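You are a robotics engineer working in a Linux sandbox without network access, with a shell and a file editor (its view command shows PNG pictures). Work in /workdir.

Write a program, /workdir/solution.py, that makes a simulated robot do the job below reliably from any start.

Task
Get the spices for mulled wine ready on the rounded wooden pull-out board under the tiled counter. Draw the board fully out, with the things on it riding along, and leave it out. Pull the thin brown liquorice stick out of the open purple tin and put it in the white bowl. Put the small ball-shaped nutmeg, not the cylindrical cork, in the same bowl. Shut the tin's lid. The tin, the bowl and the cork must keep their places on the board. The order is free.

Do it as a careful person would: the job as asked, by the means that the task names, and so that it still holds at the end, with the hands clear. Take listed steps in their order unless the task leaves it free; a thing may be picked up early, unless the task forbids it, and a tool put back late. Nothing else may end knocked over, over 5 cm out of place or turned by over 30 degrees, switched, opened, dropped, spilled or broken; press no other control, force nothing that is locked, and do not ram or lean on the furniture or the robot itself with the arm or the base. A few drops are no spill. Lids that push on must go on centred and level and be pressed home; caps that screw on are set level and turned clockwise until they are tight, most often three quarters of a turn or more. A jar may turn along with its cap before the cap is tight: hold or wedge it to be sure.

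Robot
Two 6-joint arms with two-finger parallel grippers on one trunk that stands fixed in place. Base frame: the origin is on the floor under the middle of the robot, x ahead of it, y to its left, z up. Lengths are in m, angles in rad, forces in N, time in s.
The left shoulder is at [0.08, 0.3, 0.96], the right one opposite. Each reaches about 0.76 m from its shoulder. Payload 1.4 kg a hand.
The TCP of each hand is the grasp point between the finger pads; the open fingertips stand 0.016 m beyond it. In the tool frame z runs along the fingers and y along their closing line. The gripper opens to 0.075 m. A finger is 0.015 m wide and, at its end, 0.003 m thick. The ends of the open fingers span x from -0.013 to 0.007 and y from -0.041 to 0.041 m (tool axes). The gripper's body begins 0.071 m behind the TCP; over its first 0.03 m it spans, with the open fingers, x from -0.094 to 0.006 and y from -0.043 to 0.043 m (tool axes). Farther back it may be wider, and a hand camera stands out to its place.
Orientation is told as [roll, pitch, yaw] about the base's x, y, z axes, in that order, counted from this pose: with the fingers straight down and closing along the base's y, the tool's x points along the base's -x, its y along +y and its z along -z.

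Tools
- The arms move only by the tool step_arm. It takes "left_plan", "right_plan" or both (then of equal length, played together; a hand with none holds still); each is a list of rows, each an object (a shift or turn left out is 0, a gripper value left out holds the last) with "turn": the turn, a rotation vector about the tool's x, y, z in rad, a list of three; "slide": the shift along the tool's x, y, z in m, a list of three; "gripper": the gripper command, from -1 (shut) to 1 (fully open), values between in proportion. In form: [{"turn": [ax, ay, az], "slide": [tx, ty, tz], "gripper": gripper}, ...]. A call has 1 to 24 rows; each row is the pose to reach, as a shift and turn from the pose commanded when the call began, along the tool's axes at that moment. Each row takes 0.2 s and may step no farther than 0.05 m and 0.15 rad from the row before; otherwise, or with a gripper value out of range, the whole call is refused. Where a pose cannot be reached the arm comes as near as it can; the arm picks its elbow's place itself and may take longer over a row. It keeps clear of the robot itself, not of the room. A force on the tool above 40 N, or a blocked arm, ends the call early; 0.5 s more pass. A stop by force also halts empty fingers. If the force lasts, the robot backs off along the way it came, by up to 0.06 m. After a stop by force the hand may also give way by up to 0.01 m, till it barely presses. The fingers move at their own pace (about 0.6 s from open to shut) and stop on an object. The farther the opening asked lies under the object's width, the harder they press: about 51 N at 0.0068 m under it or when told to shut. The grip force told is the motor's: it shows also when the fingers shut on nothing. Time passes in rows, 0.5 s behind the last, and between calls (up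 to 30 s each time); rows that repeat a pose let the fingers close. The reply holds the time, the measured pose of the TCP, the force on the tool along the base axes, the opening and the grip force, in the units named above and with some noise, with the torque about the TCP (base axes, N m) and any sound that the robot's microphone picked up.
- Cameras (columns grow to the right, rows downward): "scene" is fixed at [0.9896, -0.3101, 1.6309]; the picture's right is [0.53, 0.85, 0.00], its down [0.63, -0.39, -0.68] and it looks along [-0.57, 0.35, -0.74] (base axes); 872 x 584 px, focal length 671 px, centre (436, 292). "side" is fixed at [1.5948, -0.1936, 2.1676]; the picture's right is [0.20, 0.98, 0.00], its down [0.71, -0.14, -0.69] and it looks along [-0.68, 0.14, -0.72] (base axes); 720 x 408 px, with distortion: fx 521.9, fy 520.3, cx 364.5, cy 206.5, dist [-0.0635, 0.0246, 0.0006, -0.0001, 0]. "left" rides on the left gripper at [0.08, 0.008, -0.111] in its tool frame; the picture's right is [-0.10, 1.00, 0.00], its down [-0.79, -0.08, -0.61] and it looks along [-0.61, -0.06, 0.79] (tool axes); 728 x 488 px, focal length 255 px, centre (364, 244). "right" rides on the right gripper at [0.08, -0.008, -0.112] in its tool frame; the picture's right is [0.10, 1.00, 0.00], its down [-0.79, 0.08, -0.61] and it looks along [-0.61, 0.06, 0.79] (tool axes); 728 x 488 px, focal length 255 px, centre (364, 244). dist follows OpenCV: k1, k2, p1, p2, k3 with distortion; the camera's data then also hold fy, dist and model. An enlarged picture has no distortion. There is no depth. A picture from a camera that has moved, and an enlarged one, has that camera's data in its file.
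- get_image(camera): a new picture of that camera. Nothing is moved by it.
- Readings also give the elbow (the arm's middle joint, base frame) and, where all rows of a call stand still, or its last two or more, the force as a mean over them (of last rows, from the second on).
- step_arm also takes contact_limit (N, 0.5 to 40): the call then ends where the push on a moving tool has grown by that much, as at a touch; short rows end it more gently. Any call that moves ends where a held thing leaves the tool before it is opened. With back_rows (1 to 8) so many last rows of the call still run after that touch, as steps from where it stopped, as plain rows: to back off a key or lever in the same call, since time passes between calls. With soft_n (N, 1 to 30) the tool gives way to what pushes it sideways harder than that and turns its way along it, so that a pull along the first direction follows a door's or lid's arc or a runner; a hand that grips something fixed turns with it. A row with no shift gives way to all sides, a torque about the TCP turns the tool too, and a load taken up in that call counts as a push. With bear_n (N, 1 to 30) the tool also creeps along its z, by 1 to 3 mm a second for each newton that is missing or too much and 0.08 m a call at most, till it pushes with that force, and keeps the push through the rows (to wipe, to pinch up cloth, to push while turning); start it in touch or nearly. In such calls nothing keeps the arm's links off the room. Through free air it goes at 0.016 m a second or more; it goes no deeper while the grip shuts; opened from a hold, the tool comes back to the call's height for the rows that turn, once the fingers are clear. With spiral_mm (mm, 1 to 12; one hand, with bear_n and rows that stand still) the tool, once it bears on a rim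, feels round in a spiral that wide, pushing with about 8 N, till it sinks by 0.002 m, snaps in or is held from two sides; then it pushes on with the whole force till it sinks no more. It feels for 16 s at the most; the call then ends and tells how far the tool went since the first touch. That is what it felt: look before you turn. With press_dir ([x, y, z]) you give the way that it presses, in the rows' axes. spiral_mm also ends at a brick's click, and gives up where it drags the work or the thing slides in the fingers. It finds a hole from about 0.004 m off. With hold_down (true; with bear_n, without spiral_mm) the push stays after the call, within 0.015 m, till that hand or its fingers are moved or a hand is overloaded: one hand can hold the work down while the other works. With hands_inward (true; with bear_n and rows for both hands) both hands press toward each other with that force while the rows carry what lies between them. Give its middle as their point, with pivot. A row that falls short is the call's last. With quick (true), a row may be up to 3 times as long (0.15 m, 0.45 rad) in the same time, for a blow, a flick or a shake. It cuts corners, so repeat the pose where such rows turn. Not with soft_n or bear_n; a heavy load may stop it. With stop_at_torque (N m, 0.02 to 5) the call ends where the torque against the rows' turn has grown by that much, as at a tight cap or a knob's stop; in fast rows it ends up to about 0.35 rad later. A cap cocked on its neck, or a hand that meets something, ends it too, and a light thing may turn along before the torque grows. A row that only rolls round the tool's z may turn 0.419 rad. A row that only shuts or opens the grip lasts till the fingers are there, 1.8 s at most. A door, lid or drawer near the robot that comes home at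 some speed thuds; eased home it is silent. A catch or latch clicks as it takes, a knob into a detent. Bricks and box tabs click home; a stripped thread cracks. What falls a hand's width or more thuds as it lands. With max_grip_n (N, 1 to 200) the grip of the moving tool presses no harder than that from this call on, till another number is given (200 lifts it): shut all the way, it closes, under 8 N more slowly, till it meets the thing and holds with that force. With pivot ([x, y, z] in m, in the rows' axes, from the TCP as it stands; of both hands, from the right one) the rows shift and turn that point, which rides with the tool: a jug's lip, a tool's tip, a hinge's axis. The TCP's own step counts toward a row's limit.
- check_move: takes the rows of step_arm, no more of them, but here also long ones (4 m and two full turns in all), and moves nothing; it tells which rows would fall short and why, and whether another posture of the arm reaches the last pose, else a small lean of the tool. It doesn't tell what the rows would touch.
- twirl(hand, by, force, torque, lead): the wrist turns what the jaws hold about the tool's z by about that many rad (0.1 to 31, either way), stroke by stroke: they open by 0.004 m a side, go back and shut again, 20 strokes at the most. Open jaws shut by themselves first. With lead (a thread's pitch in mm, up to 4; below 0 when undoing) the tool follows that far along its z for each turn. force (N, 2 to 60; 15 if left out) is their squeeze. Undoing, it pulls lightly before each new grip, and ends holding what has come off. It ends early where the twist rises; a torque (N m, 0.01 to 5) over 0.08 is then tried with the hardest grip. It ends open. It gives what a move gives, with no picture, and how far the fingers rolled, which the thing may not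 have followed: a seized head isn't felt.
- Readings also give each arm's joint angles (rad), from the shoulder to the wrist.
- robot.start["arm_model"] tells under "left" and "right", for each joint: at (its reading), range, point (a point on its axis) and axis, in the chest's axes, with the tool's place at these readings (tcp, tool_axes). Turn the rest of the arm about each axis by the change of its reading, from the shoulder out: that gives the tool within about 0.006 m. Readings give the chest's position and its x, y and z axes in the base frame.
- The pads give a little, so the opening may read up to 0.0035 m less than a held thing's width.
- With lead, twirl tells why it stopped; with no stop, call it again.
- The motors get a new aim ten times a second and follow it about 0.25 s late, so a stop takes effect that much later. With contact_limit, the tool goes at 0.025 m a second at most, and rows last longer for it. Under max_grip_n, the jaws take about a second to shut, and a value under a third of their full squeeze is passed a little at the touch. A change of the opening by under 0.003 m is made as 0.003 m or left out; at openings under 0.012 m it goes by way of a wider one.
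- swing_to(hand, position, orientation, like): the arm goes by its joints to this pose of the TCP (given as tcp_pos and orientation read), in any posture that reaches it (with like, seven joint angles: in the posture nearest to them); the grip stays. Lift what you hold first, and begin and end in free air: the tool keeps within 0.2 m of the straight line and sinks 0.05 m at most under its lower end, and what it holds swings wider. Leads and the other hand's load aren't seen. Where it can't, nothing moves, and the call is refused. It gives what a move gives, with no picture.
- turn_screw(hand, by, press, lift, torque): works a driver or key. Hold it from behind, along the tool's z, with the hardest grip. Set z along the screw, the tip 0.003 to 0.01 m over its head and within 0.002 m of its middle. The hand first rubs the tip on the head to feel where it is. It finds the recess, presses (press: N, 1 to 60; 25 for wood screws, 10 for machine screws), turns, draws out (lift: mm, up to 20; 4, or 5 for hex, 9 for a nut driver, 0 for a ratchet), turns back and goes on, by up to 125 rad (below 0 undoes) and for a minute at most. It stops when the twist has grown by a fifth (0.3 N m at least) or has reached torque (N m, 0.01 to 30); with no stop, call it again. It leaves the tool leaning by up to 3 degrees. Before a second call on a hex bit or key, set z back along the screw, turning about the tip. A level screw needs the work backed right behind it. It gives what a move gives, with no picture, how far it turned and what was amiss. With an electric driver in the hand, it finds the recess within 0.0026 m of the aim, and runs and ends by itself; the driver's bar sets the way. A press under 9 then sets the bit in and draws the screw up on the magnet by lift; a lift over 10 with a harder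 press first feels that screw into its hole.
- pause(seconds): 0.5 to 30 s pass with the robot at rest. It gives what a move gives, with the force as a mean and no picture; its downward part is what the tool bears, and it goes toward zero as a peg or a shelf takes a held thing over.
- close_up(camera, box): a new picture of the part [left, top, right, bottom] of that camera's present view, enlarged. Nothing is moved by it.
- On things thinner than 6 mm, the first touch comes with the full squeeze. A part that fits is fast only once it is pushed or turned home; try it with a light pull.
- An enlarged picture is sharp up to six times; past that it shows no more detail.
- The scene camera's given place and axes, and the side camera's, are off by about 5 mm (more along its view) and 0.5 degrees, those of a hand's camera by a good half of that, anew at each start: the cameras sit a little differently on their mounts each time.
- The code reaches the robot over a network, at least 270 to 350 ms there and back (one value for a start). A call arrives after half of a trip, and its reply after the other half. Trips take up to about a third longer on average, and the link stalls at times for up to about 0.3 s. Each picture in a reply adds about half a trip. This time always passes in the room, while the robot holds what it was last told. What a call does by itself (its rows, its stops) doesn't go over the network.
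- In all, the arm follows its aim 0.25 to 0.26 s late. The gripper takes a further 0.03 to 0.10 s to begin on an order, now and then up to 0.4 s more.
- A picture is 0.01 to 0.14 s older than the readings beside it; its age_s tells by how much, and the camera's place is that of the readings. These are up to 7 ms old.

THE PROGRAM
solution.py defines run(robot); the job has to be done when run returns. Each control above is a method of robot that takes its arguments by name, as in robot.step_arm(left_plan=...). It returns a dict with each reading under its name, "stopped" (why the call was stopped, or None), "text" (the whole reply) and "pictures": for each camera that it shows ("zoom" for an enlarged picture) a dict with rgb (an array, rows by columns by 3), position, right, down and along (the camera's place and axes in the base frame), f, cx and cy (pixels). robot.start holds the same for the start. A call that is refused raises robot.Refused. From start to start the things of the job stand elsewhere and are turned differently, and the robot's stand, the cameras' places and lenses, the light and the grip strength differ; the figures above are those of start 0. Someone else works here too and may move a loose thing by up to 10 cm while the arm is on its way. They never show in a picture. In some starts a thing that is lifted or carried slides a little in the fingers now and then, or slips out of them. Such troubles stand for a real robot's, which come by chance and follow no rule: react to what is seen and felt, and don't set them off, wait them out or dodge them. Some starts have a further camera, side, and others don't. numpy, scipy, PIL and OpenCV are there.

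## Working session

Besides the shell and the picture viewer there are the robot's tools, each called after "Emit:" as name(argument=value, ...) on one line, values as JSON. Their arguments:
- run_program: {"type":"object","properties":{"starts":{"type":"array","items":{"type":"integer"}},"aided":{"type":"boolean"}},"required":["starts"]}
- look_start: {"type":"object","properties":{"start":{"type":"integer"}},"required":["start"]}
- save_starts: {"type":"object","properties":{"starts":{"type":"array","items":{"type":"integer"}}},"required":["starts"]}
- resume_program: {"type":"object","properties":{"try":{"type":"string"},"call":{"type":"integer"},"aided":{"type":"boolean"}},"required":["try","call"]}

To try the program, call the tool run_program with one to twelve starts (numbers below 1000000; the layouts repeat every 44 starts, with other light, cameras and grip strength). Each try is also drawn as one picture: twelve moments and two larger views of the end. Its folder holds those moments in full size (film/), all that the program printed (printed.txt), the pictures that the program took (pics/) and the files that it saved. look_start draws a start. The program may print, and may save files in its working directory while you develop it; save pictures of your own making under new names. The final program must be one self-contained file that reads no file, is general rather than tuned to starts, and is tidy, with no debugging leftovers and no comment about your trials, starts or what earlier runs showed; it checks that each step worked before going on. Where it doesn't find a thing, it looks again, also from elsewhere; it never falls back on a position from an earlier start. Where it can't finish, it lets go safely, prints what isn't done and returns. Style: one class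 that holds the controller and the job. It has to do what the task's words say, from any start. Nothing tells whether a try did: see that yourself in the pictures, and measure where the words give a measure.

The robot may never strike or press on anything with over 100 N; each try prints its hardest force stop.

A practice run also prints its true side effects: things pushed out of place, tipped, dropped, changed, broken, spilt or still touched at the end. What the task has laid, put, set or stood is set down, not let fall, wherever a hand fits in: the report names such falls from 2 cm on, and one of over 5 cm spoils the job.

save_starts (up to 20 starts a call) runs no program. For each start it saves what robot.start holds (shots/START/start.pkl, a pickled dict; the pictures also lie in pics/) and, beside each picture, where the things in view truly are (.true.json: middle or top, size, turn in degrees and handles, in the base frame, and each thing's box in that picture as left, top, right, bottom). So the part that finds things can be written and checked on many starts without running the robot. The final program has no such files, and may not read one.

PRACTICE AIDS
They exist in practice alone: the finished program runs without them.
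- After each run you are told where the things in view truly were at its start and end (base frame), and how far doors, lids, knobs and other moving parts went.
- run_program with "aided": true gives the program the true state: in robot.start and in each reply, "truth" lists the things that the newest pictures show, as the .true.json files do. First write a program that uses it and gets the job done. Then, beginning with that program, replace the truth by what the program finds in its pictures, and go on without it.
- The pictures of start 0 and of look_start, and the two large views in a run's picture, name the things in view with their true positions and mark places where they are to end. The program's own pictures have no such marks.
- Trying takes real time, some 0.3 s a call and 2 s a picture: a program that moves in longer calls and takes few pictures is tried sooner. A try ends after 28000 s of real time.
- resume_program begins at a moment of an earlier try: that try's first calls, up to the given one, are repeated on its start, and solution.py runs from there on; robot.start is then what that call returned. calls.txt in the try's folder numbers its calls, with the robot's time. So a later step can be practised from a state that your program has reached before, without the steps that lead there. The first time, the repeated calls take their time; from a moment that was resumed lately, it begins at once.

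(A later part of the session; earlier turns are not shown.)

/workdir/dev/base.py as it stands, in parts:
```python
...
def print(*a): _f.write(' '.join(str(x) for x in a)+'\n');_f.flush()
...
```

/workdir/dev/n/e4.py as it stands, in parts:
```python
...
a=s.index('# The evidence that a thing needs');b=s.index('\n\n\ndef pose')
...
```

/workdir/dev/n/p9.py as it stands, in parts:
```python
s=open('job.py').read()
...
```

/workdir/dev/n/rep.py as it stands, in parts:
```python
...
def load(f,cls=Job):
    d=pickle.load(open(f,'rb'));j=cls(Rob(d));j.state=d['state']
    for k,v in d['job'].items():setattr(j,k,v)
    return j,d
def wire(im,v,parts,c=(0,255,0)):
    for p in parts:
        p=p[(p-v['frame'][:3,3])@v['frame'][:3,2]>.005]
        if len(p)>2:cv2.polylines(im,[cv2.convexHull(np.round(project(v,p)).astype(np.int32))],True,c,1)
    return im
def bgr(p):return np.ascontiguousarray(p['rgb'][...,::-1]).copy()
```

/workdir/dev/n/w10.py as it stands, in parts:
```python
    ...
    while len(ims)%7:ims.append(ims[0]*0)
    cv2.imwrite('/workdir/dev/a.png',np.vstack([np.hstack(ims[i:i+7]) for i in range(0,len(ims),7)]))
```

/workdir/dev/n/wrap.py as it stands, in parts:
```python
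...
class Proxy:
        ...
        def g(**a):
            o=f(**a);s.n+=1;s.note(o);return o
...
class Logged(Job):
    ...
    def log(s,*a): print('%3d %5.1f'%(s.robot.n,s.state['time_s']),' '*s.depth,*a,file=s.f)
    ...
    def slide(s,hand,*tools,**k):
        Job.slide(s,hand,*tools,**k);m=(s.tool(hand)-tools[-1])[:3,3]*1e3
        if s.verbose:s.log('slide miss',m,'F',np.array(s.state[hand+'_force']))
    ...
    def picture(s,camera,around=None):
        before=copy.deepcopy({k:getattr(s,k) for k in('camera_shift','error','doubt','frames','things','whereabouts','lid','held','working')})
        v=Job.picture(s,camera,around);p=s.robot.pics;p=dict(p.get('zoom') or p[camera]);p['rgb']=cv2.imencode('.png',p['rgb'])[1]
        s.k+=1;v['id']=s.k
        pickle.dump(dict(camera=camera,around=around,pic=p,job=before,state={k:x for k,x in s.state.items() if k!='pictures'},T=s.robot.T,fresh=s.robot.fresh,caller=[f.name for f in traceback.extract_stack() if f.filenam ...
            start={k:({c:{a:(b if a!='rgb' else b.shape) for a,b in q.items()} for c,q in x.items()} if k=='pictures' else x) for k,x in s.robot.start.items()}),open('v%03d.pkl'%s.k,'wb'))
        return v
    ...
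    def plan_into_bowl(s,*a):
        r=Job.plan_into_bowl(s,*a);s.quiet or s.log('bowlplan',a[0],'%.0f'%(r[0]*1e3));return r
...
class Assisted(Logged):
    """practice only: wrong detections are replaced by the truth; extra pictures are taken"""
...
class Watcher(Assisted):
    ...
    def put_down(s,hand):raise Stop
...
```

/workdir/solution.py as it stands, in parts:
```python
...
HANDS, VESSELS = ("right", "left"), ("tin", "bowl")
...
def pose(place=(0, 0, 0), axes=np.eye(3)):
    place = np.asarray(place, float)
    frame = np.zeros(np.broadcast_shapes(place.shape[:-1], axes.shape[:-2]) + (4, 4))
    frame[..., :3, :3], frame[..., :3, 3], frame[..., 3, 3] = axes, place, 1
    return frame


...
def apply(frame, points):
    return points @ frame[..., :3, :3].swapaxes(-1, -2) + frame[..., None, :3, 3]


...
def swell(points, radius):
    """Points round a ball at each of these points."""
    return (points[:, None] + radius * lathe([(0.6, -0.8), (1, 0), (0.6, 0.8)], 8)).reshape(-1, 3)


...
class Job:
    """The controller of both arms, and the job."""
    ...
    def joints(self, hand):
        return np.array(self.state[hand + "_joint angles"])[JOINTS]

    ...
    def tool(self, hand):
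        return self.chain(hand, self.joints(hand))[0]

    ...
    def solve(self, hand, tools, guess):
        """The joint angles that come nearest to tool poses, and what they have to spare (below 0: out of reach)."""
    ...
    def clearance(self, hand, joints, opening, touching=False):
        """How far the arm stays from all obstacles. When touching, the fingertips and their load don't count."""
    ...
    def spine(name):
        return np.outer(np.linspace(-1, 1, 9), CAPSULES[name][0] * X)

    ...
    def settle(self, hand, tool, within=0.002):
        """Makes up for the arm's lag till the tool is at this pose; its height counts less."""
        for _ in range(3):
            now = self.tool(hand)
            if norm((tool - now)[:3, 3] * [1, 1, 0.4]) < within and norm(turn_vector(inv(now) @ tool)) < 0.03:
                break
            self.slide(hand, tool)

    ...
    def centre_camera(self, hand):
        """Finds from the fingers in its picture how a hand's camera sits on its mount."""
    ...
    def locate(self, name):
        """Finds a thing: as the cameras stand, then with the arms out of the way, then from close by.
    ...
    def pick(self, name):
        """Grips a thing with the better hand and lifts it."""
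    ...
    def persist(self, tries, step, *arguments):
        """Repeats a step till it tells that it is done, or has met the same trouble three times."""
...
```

```bash
cd /workdir/dev/n; cat stub.py; echo ------; cat wrap.py; echo ------; cat lab2.py; echo ------; cat l2.py; echo -----; cat rep.py; echo ----; cat lg.py; ls ../../runs | tail -15
```

```text
import sys; sys.path.insert(0, '/workdir/dev/n')
from wrap import run_assisted as run
------
# practice wrapper: logs what job.py does, saves views for replay
import sys,pickle,copy,time,traceback,builtins
import numpy as np, cv2
import job
from job import *
np.set_printoptions(precision=1,suppress=True,linewidth=200)
NAMES={'stick':'liquorice root','nutmeg':'nutmeg'}
class Proxy:
    def __init__(s,r): s.r=r;s.start=r.start;s.Refused=r.Refused;s.T={};s.n=0;s.note(r.start)
    def note(s,o):
        s.fresh=set()
        tr=o.get('truth') or []
        tr=tr['things'] if isinstance(tr,dict) else tr
        for t in tr: s.T[t['name']]=t;s.fresh.add(t['name'])
        if o.get('pictures'): s.pics=o['pictures']
    def __getattr__(s,k):
        f=getattr(s.r,k)
        def g(**a):
            o=f(**a);s.n+=1;s.note(o);return o
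        return g
class Logged(Job):
    def __init__(s,r):
        s.f=open('log.txt','w',buffering=1);s.k=0;s.depth=0;Job.__init__(s,Proxy(r));job.print=lambda *a:(s.log('PRINT',*a),builtins.print(*a))
    def log(s,*a): print('%3d %5.1f'%(s.robot.n,s.state['time_s']),' '*s.depth,*a,file=s.f)
    def off(s):
        T=s.robot.T
        return np.r_[s.frames['tin'][:2,3]-T['sweet tin']['centre'][:2],0] if 'sweet tin' in T and 'tin' in s.frames else np.zeros(3)
    def step(s,hand,rows,**o):
        Job.step(s,hand,rows,**o);st=s.state
        x=[l[:200] for l in st['text'].split('\n') if 'heard' in l or 'reach' in l or 'short' in l]
        if st['stopped'] or x: s.log('!!',hand,st['stopped'],x,'F',np.array(st[hand+'_force']))
    def grip(s,hand,o,force=200):
        Job.grip(s,hand,o,force);s.log('grip',hand,'%.3f -> %.4f'%(o,s.opening(hand)),'F',np.array(s.state[hand+'_force']))
    def slide(s,hand,*tools,**k):
        Job.slide(s,hand,*tools,**k);m=(s.tool(hand)-tools[-1])[:3,3]*1e3
        if s.verbose:s.log('slide miss',m,'F',np.array(s.state[hand+'_force']))
    verbose=False
    def travel(s,hand,goal):
        q0=s.joints(hand);rec=[];pl=s.play;s.play=lambda h,p,pc:(rec.append(p),pl(h,p,pc))
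        try:Job.travel(s,hand,goal)
        finally: del s.play
        pickle.dump(dict(hand=hand,q0=q0,path=rec[0],job={k:getattr(s,k) for k in('error','frames','things','lid','held')},opening=s.opening(hand)),open('path%03d.pkl'%s.robot.n,'wb'))
        g=s.clearance(hand,rec[0],s.opening(hand));m=(s.tool(hand)-s.chain(hand,goal)[0])[:3,3]*1e3
        if s.held or g.min()<.025 or norm(m)>12:s.log('travel',hand,'gap %.0f (ends %.0f %.0f)'%(g.min()*1e3,g[0]*1e3,g[-1]*1e3),'miss',m)
    def align(s,*a):
        r=Job.align(s,*a);s.al=r;return r
    def picture(s,camera,around=None):
        before=copy.deepcopy({k:getattr(s,k) for k in('camera_shift','error','doubt','frames','things','whereabouts','lid','held','working')})
        v=Job.picture(s,camera,around);p=s.robot.pics;p=dict(p.get('zoom') or p[camera]);p['rgb']=cv2.imencode('.png',p['rgb'])[1]
        s.k+=1;v['id']=s.k
        pickle.dump(dict(camera=camera,around=around,pic=p,job=before,state={k:x for k,x in s.state.items() if k!='pictures'},T=s.robot.T,fresh=s.robot.fresh,caller=[f.name for f in traceback.extract_stack() if f.filename.endswith('job.py')],
            start={k:({c:{a:(b if a!='rgb' else b.shape) for a,b in q.items()} for c,q in x.items()} if k=='pictures' else x) for k,x in s.robot.start.items()}),open('v%03d.pkl'%s.k,'wb'))
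        return v
    def look(s,camera,around=None):
        t=s.tool(camera) if camera in HANDS else s.frames['tin'].copy()
        v=Job.look(s,camera,around)
        if camera in HANDS:
            n=s.tool(camera);s.log('look#%d'%s.k,camera,'%d/%d'%s.al[2:],'OK' if v['matched'] else 'NOMATCH','d',(n-t)[:3,3]*1e3,np.degrees(turn_vector(n@inv(t))),'err',np.degrees(s.error[camera][:6]),s.error[camera][6:]*1e3)
        else:s.log('look#%d'%s.k,camera,'%d/%d'%s.al[2:],v is not None,'dtin',(s.frames['tin']-t)[:2,3]*1e3,'off',s.off()[:2]*1e3)
        return v
    def press(s,hand,force):
        a=s.tool(hand);Job.press(s,hand,force);b=s.tool(hand)
        s.log('press',force,'d',(b-a)[:3,3]*1e3,'tips %.1f'%(1e3*apply(b,np.vstack(finger_blocks(s.opening(hand))[:2]))[:,2].min()),'F',np.array(s.state[hand+'_force']))
    def hover(s,hand,name):
        s.route=Job.hover(s,hand,name);return s.route
    def evidence(s,*a):
        s.ev=Job.evidence(*a),a[3];return s.ev[0]
    def misaim(s,hand,name,h):
        r=Job.misaim(s,hand,name,h);t=s.tool(hand);sc,fr=s.ev
        s.log('AIM#%d'%s.k,hand,'n:%.2f'%sc.max(),(inv(t)@fr[sc>sc.max()-.02].mean(0))[:3,3]*1e3,'shift',r[:2]*1e3,'tilt %.0f'%np.degrees(np.arccos(-t[2,2])));return r
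    def check_hold(s,hand):
        if getattr(s,'route',None) is not None:
            s.log('grasp miss',(inv(s.route[3])@s.tool(hand))[:3,3]*1e3,np.degrees(turn_vector(inv(s.route[3])@s.tool(hand))));s.route=None
        Job.check_hold(s,hand)
    def recognise(s,view,name,*a):
        s.sr=[];r=Job.recognise(s,view,name,*a);T=s.robot.T;t=T.get(NAMES.get(name,name));e=''
        if r and t:
            f=s.things[name];e='err %s'%((f[:3,3]-t['centre']-s.off())*1e3).round()+(' dyaw %.0f'%((np.degrees(np.arctan2(f[1,0],f[0,0]))-t['yaw']+90)%180-90) if name=='stick' else '')
        s.log('  rec',name,s.whereabouts[name] if r else 'NO',' '.join(s.sr),e,'' if NAMES.get(name,name) in s.robot.fresh else '(unseen)');return r
    def search(s,view,name,where,near=None):
        sc,f=Job.search(s,view,name,where,near);s.found=f;s.sr.append('%s:%.2f'%(where[:3] if near is None else 'near'+name[0],sc));return sc,f
    def xsearch(s,view,name,where,near=None):
        sc,f=Job.search(s,view,name,where,near);T=s.robot.T;t=T.get(NAMES.get(name)) or next((x for k,x in T.items() if name in k),None)
        e=''
        if t: e='err %s'%((f[:3,3]-t['centre']-s.off())*1e3)+(' dyaw %.0f'%((np.degrees(np.arctan2(f[1,0],f[0,0]))-t['yaw']+90)%180-90) if name=='stick' else '')
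        s.log('  search' if near is None else '  near',name,where,'%.2f'%sc,e or (f[:3,3]*1e3).round());return sc,f
    def see_lid(s):
        a=Job.see_lid(s);s.log('lid#%d'%s.k,round(np.degrees(s.lid)) if a else 'UNSEEN',s.robot.T.get('sweet tin lid',{}).get('now'));return a
    def pull(s,*a):
        r=Job.pull(s,*a);s.log('pull',r,'room %.3f'%a[2],'F',np.array(s.state['right_force']));return r
    def ride(s,g):
        r=Job.ride(s,g);s.log('ride#%d'%s.k,r*1e3,g*1e3,s.robot.T.get('pull-out board',{}).get('now'));return r
    def plan_grasp(s,hand,name,frame,where,*a):
        r=Job.plan_grasp(s,hand,name,frame,where,*a)
        if not s.quiet:s.log('plan',hand,name,where,'%.0f'%(r[0]*1e3),'' if r[1] is None else 'tilt %.0f'%np.degrees(np.arccos(-r[1][-1][2,2])))
        return r
    quiet=False
    def plan_relay(s,*a):
        s.quiet=True;r=Job.plan_relay(s,*a);s.quiet=False;s.log('relay %.0f'%(r[0]*1e3));return r
    def plan_into_bowl(s,*a):
        r=Job.plan_into_bowl(s,*a);s.quiet or s.log('bowlplan',a[0],'%.0f'%(r[0]*1e3));return r
def traced(n):
    def f(s,*a):
        s.log('>',n,*[x for x in a if isinstance(x,str)]);s.depth+=1
        try:return getattr(Job,n)(s,*a)
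        finally:s.depth-=1
    setattr(Logged,n,f)
for n in 'keep_bowl draw_board pick put_down locate shut_lid back_off let_go'.split():traced(n)
def run(robot):
    j=Logged(robot);t=time.process_time()
    try:j.run()
    except Exception:
        j.log(traceback.format_exc());raise
    j.log('cpu %.0f'%(time.process_time()-t))

class Assisted(Logged):
    """practice only: wrong detections are replaced by the truth; extra pictures are taken"""
    def true(s,name):
        tn=NAMES.get(name,name)
        if tn not in s.robot.fresh: return None
        t=s.robot.T[tn];f=pose(np.array(t['centre'])+s.off())
        f=f@turn(Z,np.radians(t['yaw'])) if name=='stick' else f@turn(Y,np.pi/2*(name=='cork'))
        p=f[:3,3];w='bowl' if norm((p-s.frames['bowl'][:3,3])[:2])<.055 else 'tin' if (np.abs((inv(s.frames['tin'])@f)[:2,3])<TIN_HALF).all() else 'board'
        return f,w
    def recognise(s,view,name,*a):
        r=Logged.recognise(s,view,name,*a);t=s.true(name)
        if r and t is not None and not(norm((inv(t[0])@s.things[name])[:3,3]*[.4 if name=='stick' else 1,1,.3])<(.03 if t[1]=='bowl' else .02) and s.whereabouts[name]==t[1]):
            s.log('WRONG',name)
        return r
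def run_assisted(robot):
    j=Assisted(robot);t=time.process_time()
    try:j.run()
    except Exception:
        j.log(traceback.format_exc());raise
    j.log('cpu %.0f'%(time.process_time()-t))

class Dropper(Assisted):
    """practice only: the fingers open once or twice on the way, to try the recovery"""
    def __init__(s,r):
        Assisted.__init__(s,r);g=np.random.default_rng(int(abs(sum(r.start['left_force']+r.start['right_torque']))*1e4))
        s.due={'stick':g.integers(1,8),'nutmeg':g.integers(1,7)}
    def step(s,hand,rows,**o):
        if s.held and 'slide' in rows[0] and len(rows)>1:
            n=s.held[0];s.due[n]-=1
            if s.due[n]==0:
                Assisted.step(s,hand,rows[:max(1,len(rows)//2)],**o)
                s.log('PRINT DROP',n,'from %.0f'%((s.tool(hand)[2,3]-.8)*1e3))
                Job.step(s,hand,[{'gripper':2*(s.opening(hand)+.012)/.075-1}]);Job.step(s,hand,[{'gripper':-1}],max_grip_n=25)
                s.state['stopped']='the thing left the tool';return
        Assisted.step(s,hand,rows,**o)
def run_dropping(robot):
    j=Dropper(robot);t=time.process_time()
    try:j.run()
    except Exception:
        j.log(traceback.format_exc());raise
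    j.log('cpu %.0f'%(time.process_time()-t))

class Stop(Exception):pass
class Watcher(Assisted):
    """practice only: the tin's true place after each call of the first pick"""
    watch=False
    def hover(s,hand,name):
        r=Assisted.hover(s,hand,name);s.watch=True;s.goal=r[3];s.t0=None;s.peek(hand)
        s.log('gaps',s.clearance(hand,s.solve(hand,r,s.joints(hand))[0],s.opening(hand),True)*1e3);return r
    def peek(s,hand):
        s.robot.close_up(camera='scene',box=[0,0,872,584]);t=s.robot.T['sweet tin'];c=np.array(t['centre'])
        if s.t0 is None:s.t0=c
        R=s.frames['tin'][:3,:3].T
        s.log('   tin',R@(c-s.t0)*1e3,t['yaw'],'tool',R@(s.tool(hand)-s.goal)[:3,3]*1e3,np.degrees(turn_vector(inv(s.goal)@s.tool(hand))),'F',R@np.array(s.state[hand+'_force']),'gap %.0f'%(1e3*s.clearance(hand,s.joints(hand),s.opening(hand),True)),[f.name for f in traceback.extract_stack() if f.filename.endswith('job.py')][-3:])
    def step(s,hand,rows,**o):
        Assisted.step(s,hand,rows,**o)
        if s.watch:s.peek(hand)
    def put_down(s,hand):raise Stop
def run_watching(robot):
    j=Watcher(robot)
    try:j.run()
    except Stop:pass

def resumed(robot,run,first,last,cls=None):
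    """practice only: a job with the state of an earlier try's view"""
    cls=cls or Assisted
    a=pickle.load(open('/workdir/runs/%s/v%03d.pkl'%(run,first),'rb'));d=pickle.load(open('/workdir/runs/%s/v%03d.pkl'%(run,last),'rb'))
    now=robot.start;st=d['start']
    for p in st['pictures'].values():p['rgb']=np.zeros(p['rgb'],np.uint8)
    class R:
        start=st;Refused=robot.Refused
        def __getattr__(s,k):return getattr(robot,k)
    j=cls(R());j.state=dict(d['state'],**{k:v for k,v in now.items() if k!='pictures'})
    for k,v in d['job'].items():setattr(j,k,v)
    f=a['job']['frames'];j.places={n:inv(f['board'])@f[n] for n in('tin','bowl')}
    return j

def run_mixed(robot):
    """practice only: about half of the tries do without the side camera"""
    j=Assisted(robot);t=time.process_time()
    if int(abs(sum(robot.start['left_force']+robot.start['right_force']))*10+.5)%2:j.fixed_cameras=['scene']
    builtins.print('cameras',*j.fixed_cameras)
    try:j.run()
    except Exception:
        j.log(traceback.format_exc());raise
    j.log('cpu %.0f'%(time.process_time()-t))
------
# practice only: how well the check on the pads converges; the aim is set off on purpose
from lab import *
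class Lab2(Lab):
    def hover(s,hand,name):
        r=Lab.hover(s,hand,name)
        if name=='nutmeg':
            d=pose(np.r_[unit(r[3,:2,0])*s.g.choice([-.007,-.005,0,.005,.007]),0]);r=d@r;s.things[name]=d@s.things[name];s.log('LAB off',d[:2,3]*1e3)
        return r
    def run(s):
        s.g=np.random.default_rng(int(abs(sum(s.robot.start['left_force']))*1e4))
        for h in HANDS:s.centre_camera(h)
        s.persist(3,s.survey);s.persist(4,s.draw_board);s.persist(3,s.shut_lid)
        for k in range(7):
            if not s.persist(3,s.take):return
            h=s.working;r=s.last;s.slide(h,r[2]);s.slide(h,pose(.003*Z)@r[3],pace=.006);s.settle(h,pose(.003*Z)@r[3],.004);s.log('LAB end','%.1f'%(s.opening(h)*1e3))
            s.grip(h,.046);s.things['nutmeg']=r[3]@s.held[1];s.held=None;s.slide(h,r[0])
    def straddle(s,*a):
        s.last=Job.straddle(s,*a);return s.last
def run(robot):
    j=Lab2(robot)
    try:j.run()
    except Exception:j.log('LAB',traceback.format_exc())
------
import sys,glob,re
for f in sorted(glob.glob('/workdir/runs/'+sys.argv[1]+'/log.txt')):
    o=[f.split('/')[-2]]
    for l in open(f):
        t=l[10:].strip()
        if t.startswith('LAB off'):o.append('|')
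        elif t.startswith('AIM'):
            m=re.match(r'AIM#(\d+) (\w)\w+ n:(\S+) \[(.*?)\] shift \[(.*?)\] tilt (\d+)',t);p=[float(x) for x in m[4].split()]
            o.append('%.0f,%.0f'%(p[0],p[1])+('(s%s #%s)'%(m[3],m[1]) if float(m[3])<.53 else '')+('>' if any(float(x) for x in m[5].split()) else ' t'+m[6]))
        elif t.startswith('PRINT'):o.append('MISS@'+l[:3])
        elif t.startswith('Trace'):o.append(t)
    print(*o)
-----
# replay helpers
from job import *
import job,pickle,sys,glob,copy
from core import mont
np.set_printoptions(precision=1,suppress=True,linewidth=220)
class Rob:
    Refused=KeyError
    def __init__(s,d):
        s.start=copy.deepcopy(d['start'])
        for c,p in s.start['pictures'].items(): p['rgb']=np.zeros(p['rgb'],np.uint8)
        s.pic=dict(d['pic'],rgb=cv2.imdecode(d['pic']['rgb'],1))
    def get_image(s,camera):return dict(pictures={camera:s.pic})
    def close_up(s,camera,box):return dict(pictures=dict(zoom=s.pic))
def load(f,cls=Job):
    d=pickle.load(open(f,'rb'));j=cls(Rob(d));j.state=d['state']
    for k,v in d['job'].items():setattr(j,k,v)
    return j,d
def wire(im,v,parts,c=(0,255,0)):
    for p in parts:
        p=p[(p-v['frame'][:3,3])@v['frame'][:3,2]>.005]
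        if len(p)>2:cv2.polylines(im,[cv2.convexHull(np.round(project(v,p)).astype(np.int32))],True,c,1)
    return im
def bgr(p):return np.ascontiguousarray(p['rgb'][...,::-1]).copy()
----
# short digest of run logs
import sys,glob,re
for pat in sys.argv[1:]:
  for r in sorted(glob.glob('/workdir/runs/'+pat),key=lambda p:(p.split('_')[0],int(p.split('start')[-1]))):
    L=open(r+'/log.txt').read().split('\n');o=[]
    for l in L:
        t=l[10:].strip();n=l[:3].strip()
        if t.startswith('press'):
            m=re.match(r'press (\d+) d \[(.*?)\] tips (\S+)',t);o.append('p%s(%s,dz%s)'%(m[1],m[3],m[2].split()[-1]))
        elif t.startswith('> pick'):o.append('| '+t[7:10])
        elif t.startswith('grip') and ' 0.000 ->' in t:o.append(t[5].upper()+'%.0f'%(1e3*float(t.split()[4])))
        elif t.startswith('AIM'):
            m=re.match(r'AIM#(\d+) \w+ \w+:(\S+) \[(.*?)\] shift \[(.*?)\] tilt (\d+)',t);o.append('<#%s %s x%s y%s t%s%s>'%(m[1],m[2],*m[3].split()[:2],m[5],' !'*any(float(x) for x in m[4].split())))
        elif t.startswith('relay'):o.append(t.replace(' ',''))
        elif t.startswith('lid#'):o.append('lid'+'/'.join(t.split()[1:]))
        elif t.startswith(('PRINT','WRONG','Traceback')):o.append('**%s %s**'%(n,t.replace('PRINT ','')[:70]))
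        elif t.startswith('!!') and 'None' not in t:o.append('**%s %s**'%(n,t[:60]))
        elif 'thud' in t:o.append('thud')
        elif 'NOMATCH' in t:o.append('nomatch@'+n)
        elif t.startswith('rec') and ' NO ' in t and 'unseen' not in t:o.append('no-%s@%s'%(t[4:7],n))
    print(r.split('/')[-1],L[-2][4:9],' '.join(o))
074_start354
074_start355
075_start356
075_start357
075_start358
075_start359
075_start360
075_start361
075_start362
075_start363
075_start364
075_start365
076_start361
077_start361
078_start361
```

```bash
cd /workdir/dev/n; cat lab.py; cat > lab3.py <<'EOF'
# practice only: pictures of the stick between the fingers; the aim is set off along it on purpose
from wrap import *
class Lab3(Assisted):
    def hover(s,hand,name):
        r=Assisted.hover(s,hand,name);s.offs=0.
        if name=='stick' and s.whereabouts[name]=='board':
            for d in s.g.permutation([-.035,-.025,0,0,.025,.035]):
                m=pose(s.things[name][:3,0]*d)
                q,sl=s.solve(hand,m@r,s.joints(hand))
                if d==0 or (sl.min()>0 and s.clearance(hand,q,.026,True).min()>.008 and abs((inv(s.things[name])@m@r[3])[0,3])<.042):break
            r=m@r;s.things[name]=m@s.things[name];s.offs=d
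        s.aim=r[3];s.bel=s.things[name];s.wh=s.whereabouts[name]
        return r
    def shot(s,hand,tag):
        s.picture(hand);s.log('SHOT',tag,s.k,s.wh,s.offs)
        pickle.dump(dict(tag=tag,k=s.k,where=s.wh,offs=s.offs,aim=s.aim,bel=s.bel,hand=hand),open('shot%03d.pkl'%s.k,'wb'))
    def straddle(s,hand,name,route):
        r=Job.straddle(s,hand,name,route);s.shot(hand,'down');s.last=r;return r
    def grip(s,hand,o,force=200):
        Assisted.grip(s,hand,o,force)
        if force==25:s.shot(hand,'held')
    def take(s):
        s.locate('stick');s.pick('stick');return True
    def run(s):
        s.g=np.random.default_rng(int(abs(sum(s.robot.start['left_force']))*1e4))
        for h in HANDS:s.centre_camera(h)
        s.persist(3,s.survey);s.persist(4,s.draw_board)
        for k in range(5):
            if not s.persist(3,s.take):return
            h=s.working
            if k==0:
                s.plan_into_bowl=lambda *a:(-1,None,None) if not s.quiet else Job.plan_into_bowl(s,*a)
                try:s.put_down(h)
                finally:del s.plan_into_bowl
                s.persist(3,s.shut_lid)
            else:
                r=s.last;s.slide(h,r[2]);s.slide(h,pose(.003*Z)@r[3],pace=.006);s.settle(h,pose(.003*Z)@r[3],.004)
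                s.grip(h,.026);s.things['stick']=r[3]@s.held[1]@pose(-s.offs*X);s.held=None;s.slide(h,r[0])
def run(robot):
    j=Lab3(robot)
    try:j.run()
    except Exception:j.log('LAB',traceback.format_exc())
EOF
printf "import sys; sys.path.insert(0, '/workdir/dev/n')\nfrom lab3 import run\n" > /workdir/solution.py; python3 -c "import lab3"
```

```text
# practice only: how the nutmeg behaves in the grip
from wrap import *
class Lab(Assisted):
    def picture(s,camera,around=None):
        s.k+=1;return Job.picture(s,camera,around)
    def travel(s,hand,goal):Job.travel(s,hand,goal)
    trace=None
    def step(s,hand,rows,**o):
        Assisted.step(s,hand,rows,**o)
        if s.trace is not None:s.trace.append(s.opening(hand))
    def take(s):
        s.locate('nutmeg');s.pick('nutmeg');return True
    def run(s,trials=20,forces=(25,),angles=(0,15,30,40,50,60,75,90)):
        for h in HANDS:s.centre_camera(h)
        s.persist(3,s.survey);s.persist(4,s.draw_board);s.persist(3,s.shut_lid)
        s.persist(4,s.take);h=s.working
        sp=apply(s.frames['board'],grid(np.arange(-.1,.26,.01),np.arange(-.28,.28,.01),[.2]));low=sp-.14*Z
        r=norm((sp-s.base(h))[:,:2],axis=1)
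        m=np.minimum(np.minimum(np.min([s.distance(low+d*Z)+d for d in(0,)],0)*0+1,s.inside_edge(sp)),1)
        for n,rad in(('tin',.085),('bowl',.075)):m=np.minimum(m,norm((sp-s.frames[n][:3,3])[:,:2],axis=1)-rad)
        m=np.minimum(m,apply(inv(s.frames['counter']),sp)[:,0]-.03)-np.maximum(r-.52,0)*2
        c=sp[m.argmax()]*[1,1,0]+.8105*Z;s.log('LAB spot',h,c*1e3,m.max()*1e3)
        tw=c-s.base(h);h0=np.arctan2(tw[1],tw[0])
        def tool_at(p,hd):
            t=pose(p)@pointing(hd,np.radians(21))@pose([.004,0,-.008])
            t[2,3]+=p[2]-.0105-apply(t,np.vstack(finger_blocks(.046)[:2]))[:,2].min();return t
        hd=h0;s.approach(h,pose(.06*Z)@tool_at(c,hd))
        g=np.random.default_rng(int(abs(sum(s.robot.start['left_force']+s.robot.start['right_torque']))*1e4));k0=g.integers(3)
        for k in range(trials):
            if s.held:
                s.slide(h,pose(.004*Z)@tool_at(c,hd),pace=.008);s.settle(h,pose(.004*Z)@tool_at(c,hd),.004)
                s.grip(h,.046);s.held=None;s.things['nutmeg']=pose(c);s.whereabouts['nutmeg']='board'
            else:s.grip(h,.046)
            s.slide(h,pose(.06*Z)@tool_at(c,hd))
            if not s.spot('nutmeg',[h]):s.locate('nutmeg')
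            T=s.robot.T['nutmeg'];ax=np.radians(T['yaw']);p=s.things['nutmeg'][:3,3]
            if norm(p-c)>.04:
                s.log('LAB far');s.persist(3,s.take)
                if s.working!=h:return
                s.approach(h,pose(.06*Z)@tool_at(c,hd));continue
            want=np.radians(g.choice(angles));F=forces[(k+k0)%len(forces)]
            opts=np.array([ax+a*want+b*np.pi for a in(-1,1) for b in(-2,-1,0,1,2)]);hd=opts[np.abs(opts-h0).argmin()]
            s.slide(h,pose(.06*Z)@tool_at(p,hd),pace=.02);s.spot('nutmeg',[h])
            if 'nutmeg' not in s.things:continue
            p=s.things['nutmeg'][:3,3];fwd=g.choice([-.006,-.003,0,.003,.006,.009,.012]);t=tool_at(p+fwd*np.array([np.cos(hd),np.sin(hd),0]),hd)
            s.slide(h,pose(.018*Z)@t);s.settle(h,pose(.018*Z)@t,.0015);s.slide(h,pose(.005*Z)@t,pace=.006);s.press(h,2)
            Assisted.picture(s,h);v0=s.k
            s.trace=[];s.grip(h,0.,min(F,25))
            Assisted.picture(s,h)
            s.held='nutmeg',inv(t)@s.things.pop('nutmeg');res='held';t0=s.state['time_s'];gf=s.state[h+'_grasp_force']
            try:
                s.check_hold(h);s.slide(h,pose(.025*Z)@tool_at(c,hd))
                for _ in range(1):
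                    w=[pose(np.r_[g.uniform(-.035,.035,2),.03]+c)@turn(Z,h0-hd+g.uniform(-.6,.6))@pose(-c)@tool_at(c,hd) for _ in range(3)]
                    s.slide(h,*w,pace=.014)
                hd=h0+g.uniform(-.3,.3);s.slide(h,pose(.025*Z)@tool_at(c,hd),pace=.014);s.check_hold(h)
            except RuntimeError as e:
                res='FELL' if s.opening(h)<.008 else str(e)
                if s.opening(h)<.008:s.held=None
            s.log('v%d fwd %.0f'%(v0,fwd*1e3),'LAB',h,'F',F,'%.0f'%gf,'angle %.0f'%np.degrees(want),res,'%.0fs'%(s.state['time_s']-t0),' '.join('%.1f'%(x*1e3) for x in s.trace));s.trace=None
def run(robot):
    j=Lab(robot)
    try:j.run()
    except Exception:j.log('LAB',traceback.format_exc())
```

Emit:
run_program(starts=[0,3,9,14,17,22,27,33], aided=true)

```text
start 0: the program ran to its end; ended at 310 s after 179 calls; force stops 0; side effects: none; picture: runs/079_start0/film.png
truly, at the start (base frame, m): pull-out board middle [0.799, 0.215, 0.786], slid to 0.05 (shut 0.0, open 0.2); liquorice root middle [0.552, 0.176, 0.809], turned -45.0 degrees; soup bowl middle [0.656, -0.044, 0.83], turned -140.0 degrees; nutmeg middle [0.492, 0.091, 0.809], turned -161.0 degrees; sweet tin lid middle [0.501, 0.125, 0.918], turned to 110.0 degrees (shut 0.0, open 110.0); sweet tin middle [0.556, 0.18, 0.832], turned 135.0 degrees
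truly, at the end (base frame, m): pull-out board middle [0.693, 0.109, 0.786], slid to 0.2 (shut 0.0, open 0.2); liquorice root middle [0.511, 0.198, 0.805], turned -47.0 degrees; soup bowl middle [0.55, -0.15, 0.83], turned -140.0 degrees; nutmeg middle [0.385, -0.015, 0.809], turned -161.0 degrees; sweet tin lid middle [0.45, 0.074, 0.868], turned to -0.0 degrees (shut 0.0, open 110.0); sweet tin middle [0.45, 0.074, 0.832], turned 135.0 degrees; cork middle [0.641, -0.089, 0.821], turned -45.0 degrees
truly, parts that move: pull-out board slides from 0 (shut) to 200 (open) mm: 50 at the start, 50 to 200 on the way, 200 at the end; sweet tin lid turns from 0 (shut) to 110 (open) degrees: 110 at the start, -0 to 110 on the way, -0 at the end; spark button slides from 0 (shut) to 4 (open) mm: -0 at the start, -0 to -0 on the way, -0 at the end

start 3: the program ran to its end; ended at 328 s after 189 calls; force stops 0; side effects: none; picture: runs/079_start3/film.png
truly, at the start (base frame, m): pull-out board middle [0.905, 0.179, 0.786], slid to 0.05 (shut 0.0, open 0.2); liquorice root middle [0.704, 0.138, 0.809], turned -45.0 degrees; soup bowl middle [0.77, -0.084, 0.83], turned 51.0 degrees; nutmeg middle [0.646, 0.064, 0.809], turned -57.0 degrees; sweet tin lid middle [0.652, 0.087, 0.918], turned to 110.0 degrees (shut 0.0, open 110.0); sweet tin middle [0.707, 0.141, 0.832], turned 135.0 degrees
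truly, at the end (base frame, m): pull-out board middle [0.799, 0.073, 0.786], slid to 0.1999 (shut 0.0, open 0.2); liquorice root middle [0.505, -0.101, 0.805], turned -41.0 degrees; soup bowl middle [0.664, -0.19, 0.83], turned 50.0 degrees; nutmeg middle [0.54, -0.042, 0.809], turned -57.0 degrees; sweet tin lid middle [0.605, 0.036, 0.868], turned to -0.0 degrees (shut 0.0, open 110.0); sweet tin middle [0.605, 0.036, 0.832], turned 135.0 degrees; cork middle [0.792, -0.127, 0.821], turned -45.0 degrees
truly, parts that move: pull-out board slides from 0 (shut) to 200 (open) mm: 50 at the start, 50 to 200 on the way, 199.9 at the end; sweet tin lid turns from 0 (shut) to 110 (open) degrees: 110 at the start, -0 to 110 on the way, -0 at the end; spark button slides from 0 (shut) to 4 (open) mm: -0 at the start, -0 to -0 on the way, -0 at the end

start 9: the program ran to its end; ended at 315 s after 184 calls; force stops 0; side effects: none; picture: runs/079_start9/film.png
truly, at the start (base frame, m): pull-out board middle [0.834, 0.179, 0.786], slid to 0.05 (shut 0.0, open 0.2); liquorice root middle [0.569, 0.159, 0.809], turned -45.0 degrees; soup bowl middle [0.641, -0.048, 0.83], turned 41.0 degrees; nutmeg middle [0.535, 0.078, 0.809], turned -46.0 degrees; sweet tin lid middle [0.518, 0.108, 0.918], turned to 110.0 degrees (shut 0.0, open 110.0); sweet tin middle [0.573, 0.163, 0.832], turned 135.0 degrees
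truly, at the end (base frame, m): pull-out board middle [0.728, 0.073, 0.786], slid to 0.1999 (shut 0.0, open 0.2); liquorice root middle [0.52, 0.199, 0.805], turned -41.0 degrees; soup bowl middle [0.535, -0.154, 0.83], turned 41.0 degrees; nutmeg middle [0.429, -0.028, 0.809], turned -46.0 degrees; sweet tin lid middle [0.468, 0.057, 0.868], turned to -0.0 degrees (shut 0.0, open 110.0); sweet tin middle [0.468, 0.057, 0.832], turned 135.0 degrees; cork middle [0.658, -0.106, 0.821], turned -45.0 degrees
truly, parts that move: pull-out board slides from 0 (shut) to 200 (open) mm: 50 at the start, 50 to 200 on the way, 199.9 at the end; sweet tin lid turns from 0 (shut) to 110 (open) degrees: 110 at the start, -0 to 110 on the way, -0 at the end; spark button slides from 0 (shut) to 4 (open) mm: -0 at the start, -0 to -0 on the way, -0 at the end

start 14: the program ran to its end; ended at 353 s after 208 calls; force stops 0; side effects: none; picture: runs/079_start14/film.png
truly, at the start (base frame, m): pull-out board middle [0.834, 0.179, 0.786], slid to 0.05 (shut 0.0, open 0.2); liquorice root middle [0.634, 0.095, 0.809], turned -45.0 degrees; soup bowl middle [0.672, -0.064, 0.83], turned -45.0 degrees; nutmeg middle [0.527, 0.044, 0.809], turned -103.0 degrees; sweet tin lid middle [0.582, 0.043, 0.918], turned to 110.0 degrees (shut 0.0, open 110.0); sweet tin middle [0.637, 0.098, 0.832], turned 135.0 degrees
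truly, at the end (base frame, m): pull-out board middle [0.728, 0.073, 0.786], slid to 0.2 (shut 0.0, open 0.2); liquorice root middle [0.483, 0.161, 0.805], turned -78.0 degrees; soup bowl middle [0.566, -0.17, 0.83], turned -45.0 degrees; nutmeg middle [0.421, -0.062, 0.809], turned -103.0 degrees; sweet tin lid middle [0.532, -0.007, 0.868], turned to -0.0 degrees (shut 0.0, open 110.0); sweet tin middle [0.531, -0.008, 0.832], turned 135.0 degrees; cork middle [0.722, -0.17, 0.821], turned -45.0 degrees
truly, parts that move: pull-out board slides from 0 (shut) to 200 (open) mm: 50 at the start, 50 to 200 on the way, 200 at the end; sweet tin lid turns from 0 (shut) to 110 (open) degrees: 110 at the start, -0 to 110 on the way, -0 at the end; spark button slides from 0 (shut) to 4 (open) mm: -0 at the start, -0 to -0 on the way, -0 at the end
the right hand doesn't hold the stick

start 17: the program ran to its end; ended at 319 s after 192 calls; force stops 0; side effects: none; picture: runs/079_start17/film.png
truly, at the start (base frame, m): pull-out board middle [0.869, 0.215, 0.786], slid to 0.05 (shut 0.0, open 0.2); liquorice root middle [0.621, 0.126, 0.809], turned -45.0 degrees; soup bowl middle [0.66, -0.033, 0.83], turned -45.0 degrees; nutmeg middle [0.545, 0.065, 0.809], turned -45.0 degrees; sweet tin lid middle [0.569, 0.074, 0.918], turned to 110.0 degrees (shut 0.0, open 110.0); sweet tin middle [0.624, 0.129, 0.832], turned 135.0 degrees
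truly, at the end (base frame, m): pull-out board middle [0.763, 0.109, 0.786], slid to 0.1999 (shut 0.0, open 0.2); liquorice root middle [0.496, 0.191, 0.805], turned 14.0 degrees; soup bowl middle [0.554, -0.139, 0.83], turned -45.0 degrees; nutmeg middle [0.438, -0.041, 0.809], turned -45.0 degrees; sweet tin lid middle [0.521, 0.024, 0.868], turned to -0.0 degrees (shut 0.0, open 110.0); sweet tin middle [0.521, 0.024, 0.832], turned 135.0 degrees; cork middle [0.709, -0.139, 0.821], turned -45.0 degrees; spark button middle [0.262, 0.877, 0.916], slid to -0.0 (shut 0.0, open 0.004)
truly, parts that move: pull-out board slides from 0 (shut) to 200 (open) mm: 50 at the start, 50 to 200 on the way, 199.9 at the end; sweet tin lid turns from 0 (shut) to 110 (open) degrees: 110 at the start, -0 to 110 on the way, -0 at the end; spark button slides from 0 (shut) to 4 (open) mm: -0 at the start, -0 to -0 on the way, -0 at the end

start 22: the program ran to its end; ended at 309 s after 181 calls; force stops 0; side effects: none; picture: runs/079_start22/film.png
truly, at the start (base frame, m): pull-out board middle [0.834, 0.109, 0.786], slid to 0.05 (shut 0.0, open 0.2); liquorice root middle [0.636, 0.021, 0.809], turned -45.0 degrees; soup bowl middle [0.675, -0.138, 0.83], turned -45.0 degrees; nutmeg middle [0.501, -0.005, 0.809], turned -136.0 degrees; sweet tin lid middle [0.585, -0.03, 0.918], turned to 110.0 degrees (shut 0.0, open 110.0); sweet tin middle [0.64, 0.025, 0.832], turned 135.0 degrees
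truly, at the end (base frame, m): pull-out board middle [0.728, 0.003, 0.786], slid to 0.1999 (shut 0.0, open 0.2); liquorice root middle [0.435, 0.0, 0.805], turned -6.0 degrees; soup bowl middle [0.569, -0.244, 0.83], turned -45.0 degrees; nutmeg middle [0.395, -0.111, 0.809], turned -136.0 degrees; sweet tin lid middle [0.534, -0.081, 0.868], turned to -0.0 degrees (shut 0.0, open 110.0); sweet tin middle [0.534, -0.081, 0.832], turned 135.0 degrees; cork middle [0.725, -0.244, 0.821], turned -45.0 degrees
truly, parts that move: pull-out board slides from 0 (shut) to 200 (open) mm: 50 at the start, 50 to 200 on the way, 199.9 at the end; sweet tin lid turns from 0 (shut) to 110 (open) degrees: 110 at the start, -0 to 110 on the way, -0 at the end; small burner knob turns from 0 (shut) to 160 (open) degrees: 0 at the start, 0 to 0 on the way, 0 at the end

start 27: the program ran to its end; ended at 333 s after 198 calls; force stops 1, the hardest at 40 N; side effects: none; picture: runs/079_start27/film.png
truly, at the start (base frame, m): pull-out board middle [0.869, 0.144, 0.786], slid to 0.05 (shut 0.0, open 0.2); liquorice root middle [0.712, 0.016, 0.809], turned -45.0 degrees; soup bowl middle [0.751, -0.143, 0.83], turned -45.0 degrees; nutmeg middle [0.583, 0.019, 0.809], turned 109.0 degrees; sweet tin lid middle [0.661, -0.035, 0.918], turned to 110.0 degrees (shut 0.0, open 110.0); sweet tin middle [0.716, 0.02, 0.832], turned 135.0 degrees
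truly, at the end (base frame, m): pull-out board middle [0.764, 0.038, 0.786], slid to 0.1998 (shut 0.0, open 0.2); liquorice root middle [0.453, -0.027, 0.805], turned -17.0 degrees; soup bowl middle [0.645, -0.249, 0.83], turned -45.0 degrees; nutmeg middle [0.477, -0.087, 0.809], turned 109.0 degrees; sweet tin lid middle [0.595, -0.072, 0.868], turned to -0.0 degrees (shut 0.0, open 110.0); sweet tin middle [0.595, -0.073, 0.832], turned 135.0 degrees; cork middle [0.801, -0.249, 0.821], turned -45.0 degrees
truly, parts that move: pull-out board slides from 0 (shut) to 200 (open) mm: 50 at the start, 50 to 200 on the way, 199.8 at the end; sweet tin lid turns from 0 (shut) to 110 (open) degrees: 110 at the start, -0 to 110 on the way, -0 at the end; spark button slides from 0 (shut) to 4 (open) mm: -0 at the start, -0 to -0 on the way, -0 at the end

start 33: the program ran to its end; ended at 322 s after 191 calls; force stops 0; side effects: none; picture: runs/079_start33/film.png
truly, at the start (base frame, m): pull-out board middle [0.869, 0.215, 0.786], slid to 0.05 (shut 0.0, open 0.2); liquorice root middle [0.69, 0.109, 0.809], turned -45.0 degrees; soup bowl middle [0.729, -0.05, 0.83], turned -45.0 degrees; nutmeg middle [0.588, 0.174, 0.809], turned -61.0 degrees; sweet tin lid middle [0.639, 0.058, 0.918], turned to 110.0 degrees (shut 0.0, open 110.0); sweet tin middle [0.694, 0.112, 0.832], turned 135.0 degrees
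truly, at the end (base frame, m): pull-out board middle [0.764, 0.109, 0.786], slid to 0.1998 (shut 0.0, open 0.2); liquorice root middle [0.452, 0.086, 0.805], turned -117.0 degrees; soup bowl middle [0.623, -0.156, 0.83], turned -45.0 degrees; nutmeg middle [0.482, 0.068, 0.809], turned -61.0 degrees; sweet tin lid middle [0.593, 0.006, 0.868], turned to -0.0 degrees (shut 0.0, open 110.0); sweet tin middle [0.592, 0.005, 0.832], turned 135.0 degrees; cork middle [0.779, -0.156, 0.821], turned -45.0 degrees; spark button middle [0.262, 0.877, 0.916], slid to -0.0 (shut 0.0, open 0.004)
truly, parts that move: pull-out board slides from 0 (shut) to 200 (open) mm: 50 at the start, 50 to 200 on the way, 199.8 at the end; sweet tin lid turns from 0 (shut) to 110 (open) degrees: 110 at the start, -0 to 110 on the way, -0 at the end; spark button slides from 0 (shut) to 4 (open) mm: -0 at the start, -0 to -0 on the way, -0 at the end
```

```bash
cd /workdir/dev/n; cp job_v17.py /workdir/solution.py; grep -n -B6 -A6 '!!' ../../runs/079_start27/log.txt | cut -c1-200 | head -40; cat > x1.py <<'EOF'
from rep import *
ims=[]
for f in sorted(glob.glob('/workdir/runs/079_*/shot*.pkl')):
    s=pickle.load(open(f,'rb'));j,d=load(f.replace('shot','v'));h=s['hand']
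    v=j.picture(h);t=j.tool(h)
    if s['tag']=='down' and (s['where']=='tin' or len(ims)%3):
        im=bgr(j.robot.pic);im[~v['clear']]=im[~v['clear']]//2+np.uint8([0,0,60])
        fr=pose((t-s['aim'])[2,3]*Z)@s['bel']
        wire(im,v,[swell(apply(fr,j.spine('stick')),.005)])
        im=im[90:400,200:530];cv2.putText(im,'%s %s %.0f'%(f.split('/')[-2][9:],s['where'],s['offs']*1e3),(5,20),0,.6,(0,255,255),2);ims.append(im)
print(len(ims))
ims=ims[:20]
cv2.imwrite('/workdir/dev/a.png',np.vstack([np.hstack(ims[k:k+5]) for k in range(0,20,5)]))
EOF
OMP_NUM_THREADS=1 python3 x1.py
```

```text
36- 66 104.3     rec stick tin nears:0.27 err [ 9. -8.  0.] dyaw 2 
37- 75 120.4   press 2 d [12.4 -7.6 -5.3] tips 800.7 F [ 2.9 -2.   2.7]
38- 76 120.4   SHOT down 16 tin 0.0
39- 77 123.0   grip left 0.000 -> 0.0093 F [-8.8  6.3  3.2]
40- 78 123.0   SHOT held 17 tin 0.0
41- 78 123.0   grasp miss [-7.8  2.1 12.6] [-0.3 -4.1  0.4]
42: 79 126.0   !! left stopped in row 7 (left hand): the force on the tool passed its limit at 40 N (the readings are from after the stop); the commanded pose is now the measured one [] F [11.  -8.6 -
43- 83 132.2  > put_down left
44- 83 132.2   relay 19
45- 87 145.3   travel left gap 22 (ends 22 29) miss [-1.2  1.9  5.5]
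46- 88 145.3   look#18 scene 164/164 True dtin [-14.8  13.4] off [0.3 1.8]
47- 89 145.3   look#19 left 84/106 OK d [ 1.1 -1.5  1. ] [ 0.2 -0.1 -0.1] err [-1.1  1.   0.   3.3  0.8  1. ] [ 4.2 -3.2 -1.2]
48- 92 151.3   grip left 0.023 -> 0.0230 F [-0.3 -1.1  2.2]
49- 93 153.3  > shut_lid
50- 97 161.6   lid#20 110 110.0
51-100 167.5   look#21 right 164/172 OK d [0.6 0.1 0.7] [ 0.2 -0.3 -0.1] err [ 0.8 -0.5  0.1 -1.4  0.9 -1.9] [-5.5 -0.8 -0.8]
52-101 169.6   grip right 0.000 -> 0.0000 F [-3.2 -1.5 -2.1]
53:108 185.3   !! right None ['heard: thud'] F [-4.2 -1.2  0.7]
54-109 188.2   press 3 d [10.2  3.7 -0.7] tips 872.6 F [-0.7 -1.   4. ]
55-110 190.2  > shut_lid
56-114 199.1   lid#22 0 -0.0
57-114 199.1  > locate stick
58-115 199.1   look#23 scene 120/120 True dtin [-0.1 -0.1] off [-2.   1.7]
59-115 199.1     rec stick board nears:0.38 err [1. 0. 0.] dyaw -0 
24
```

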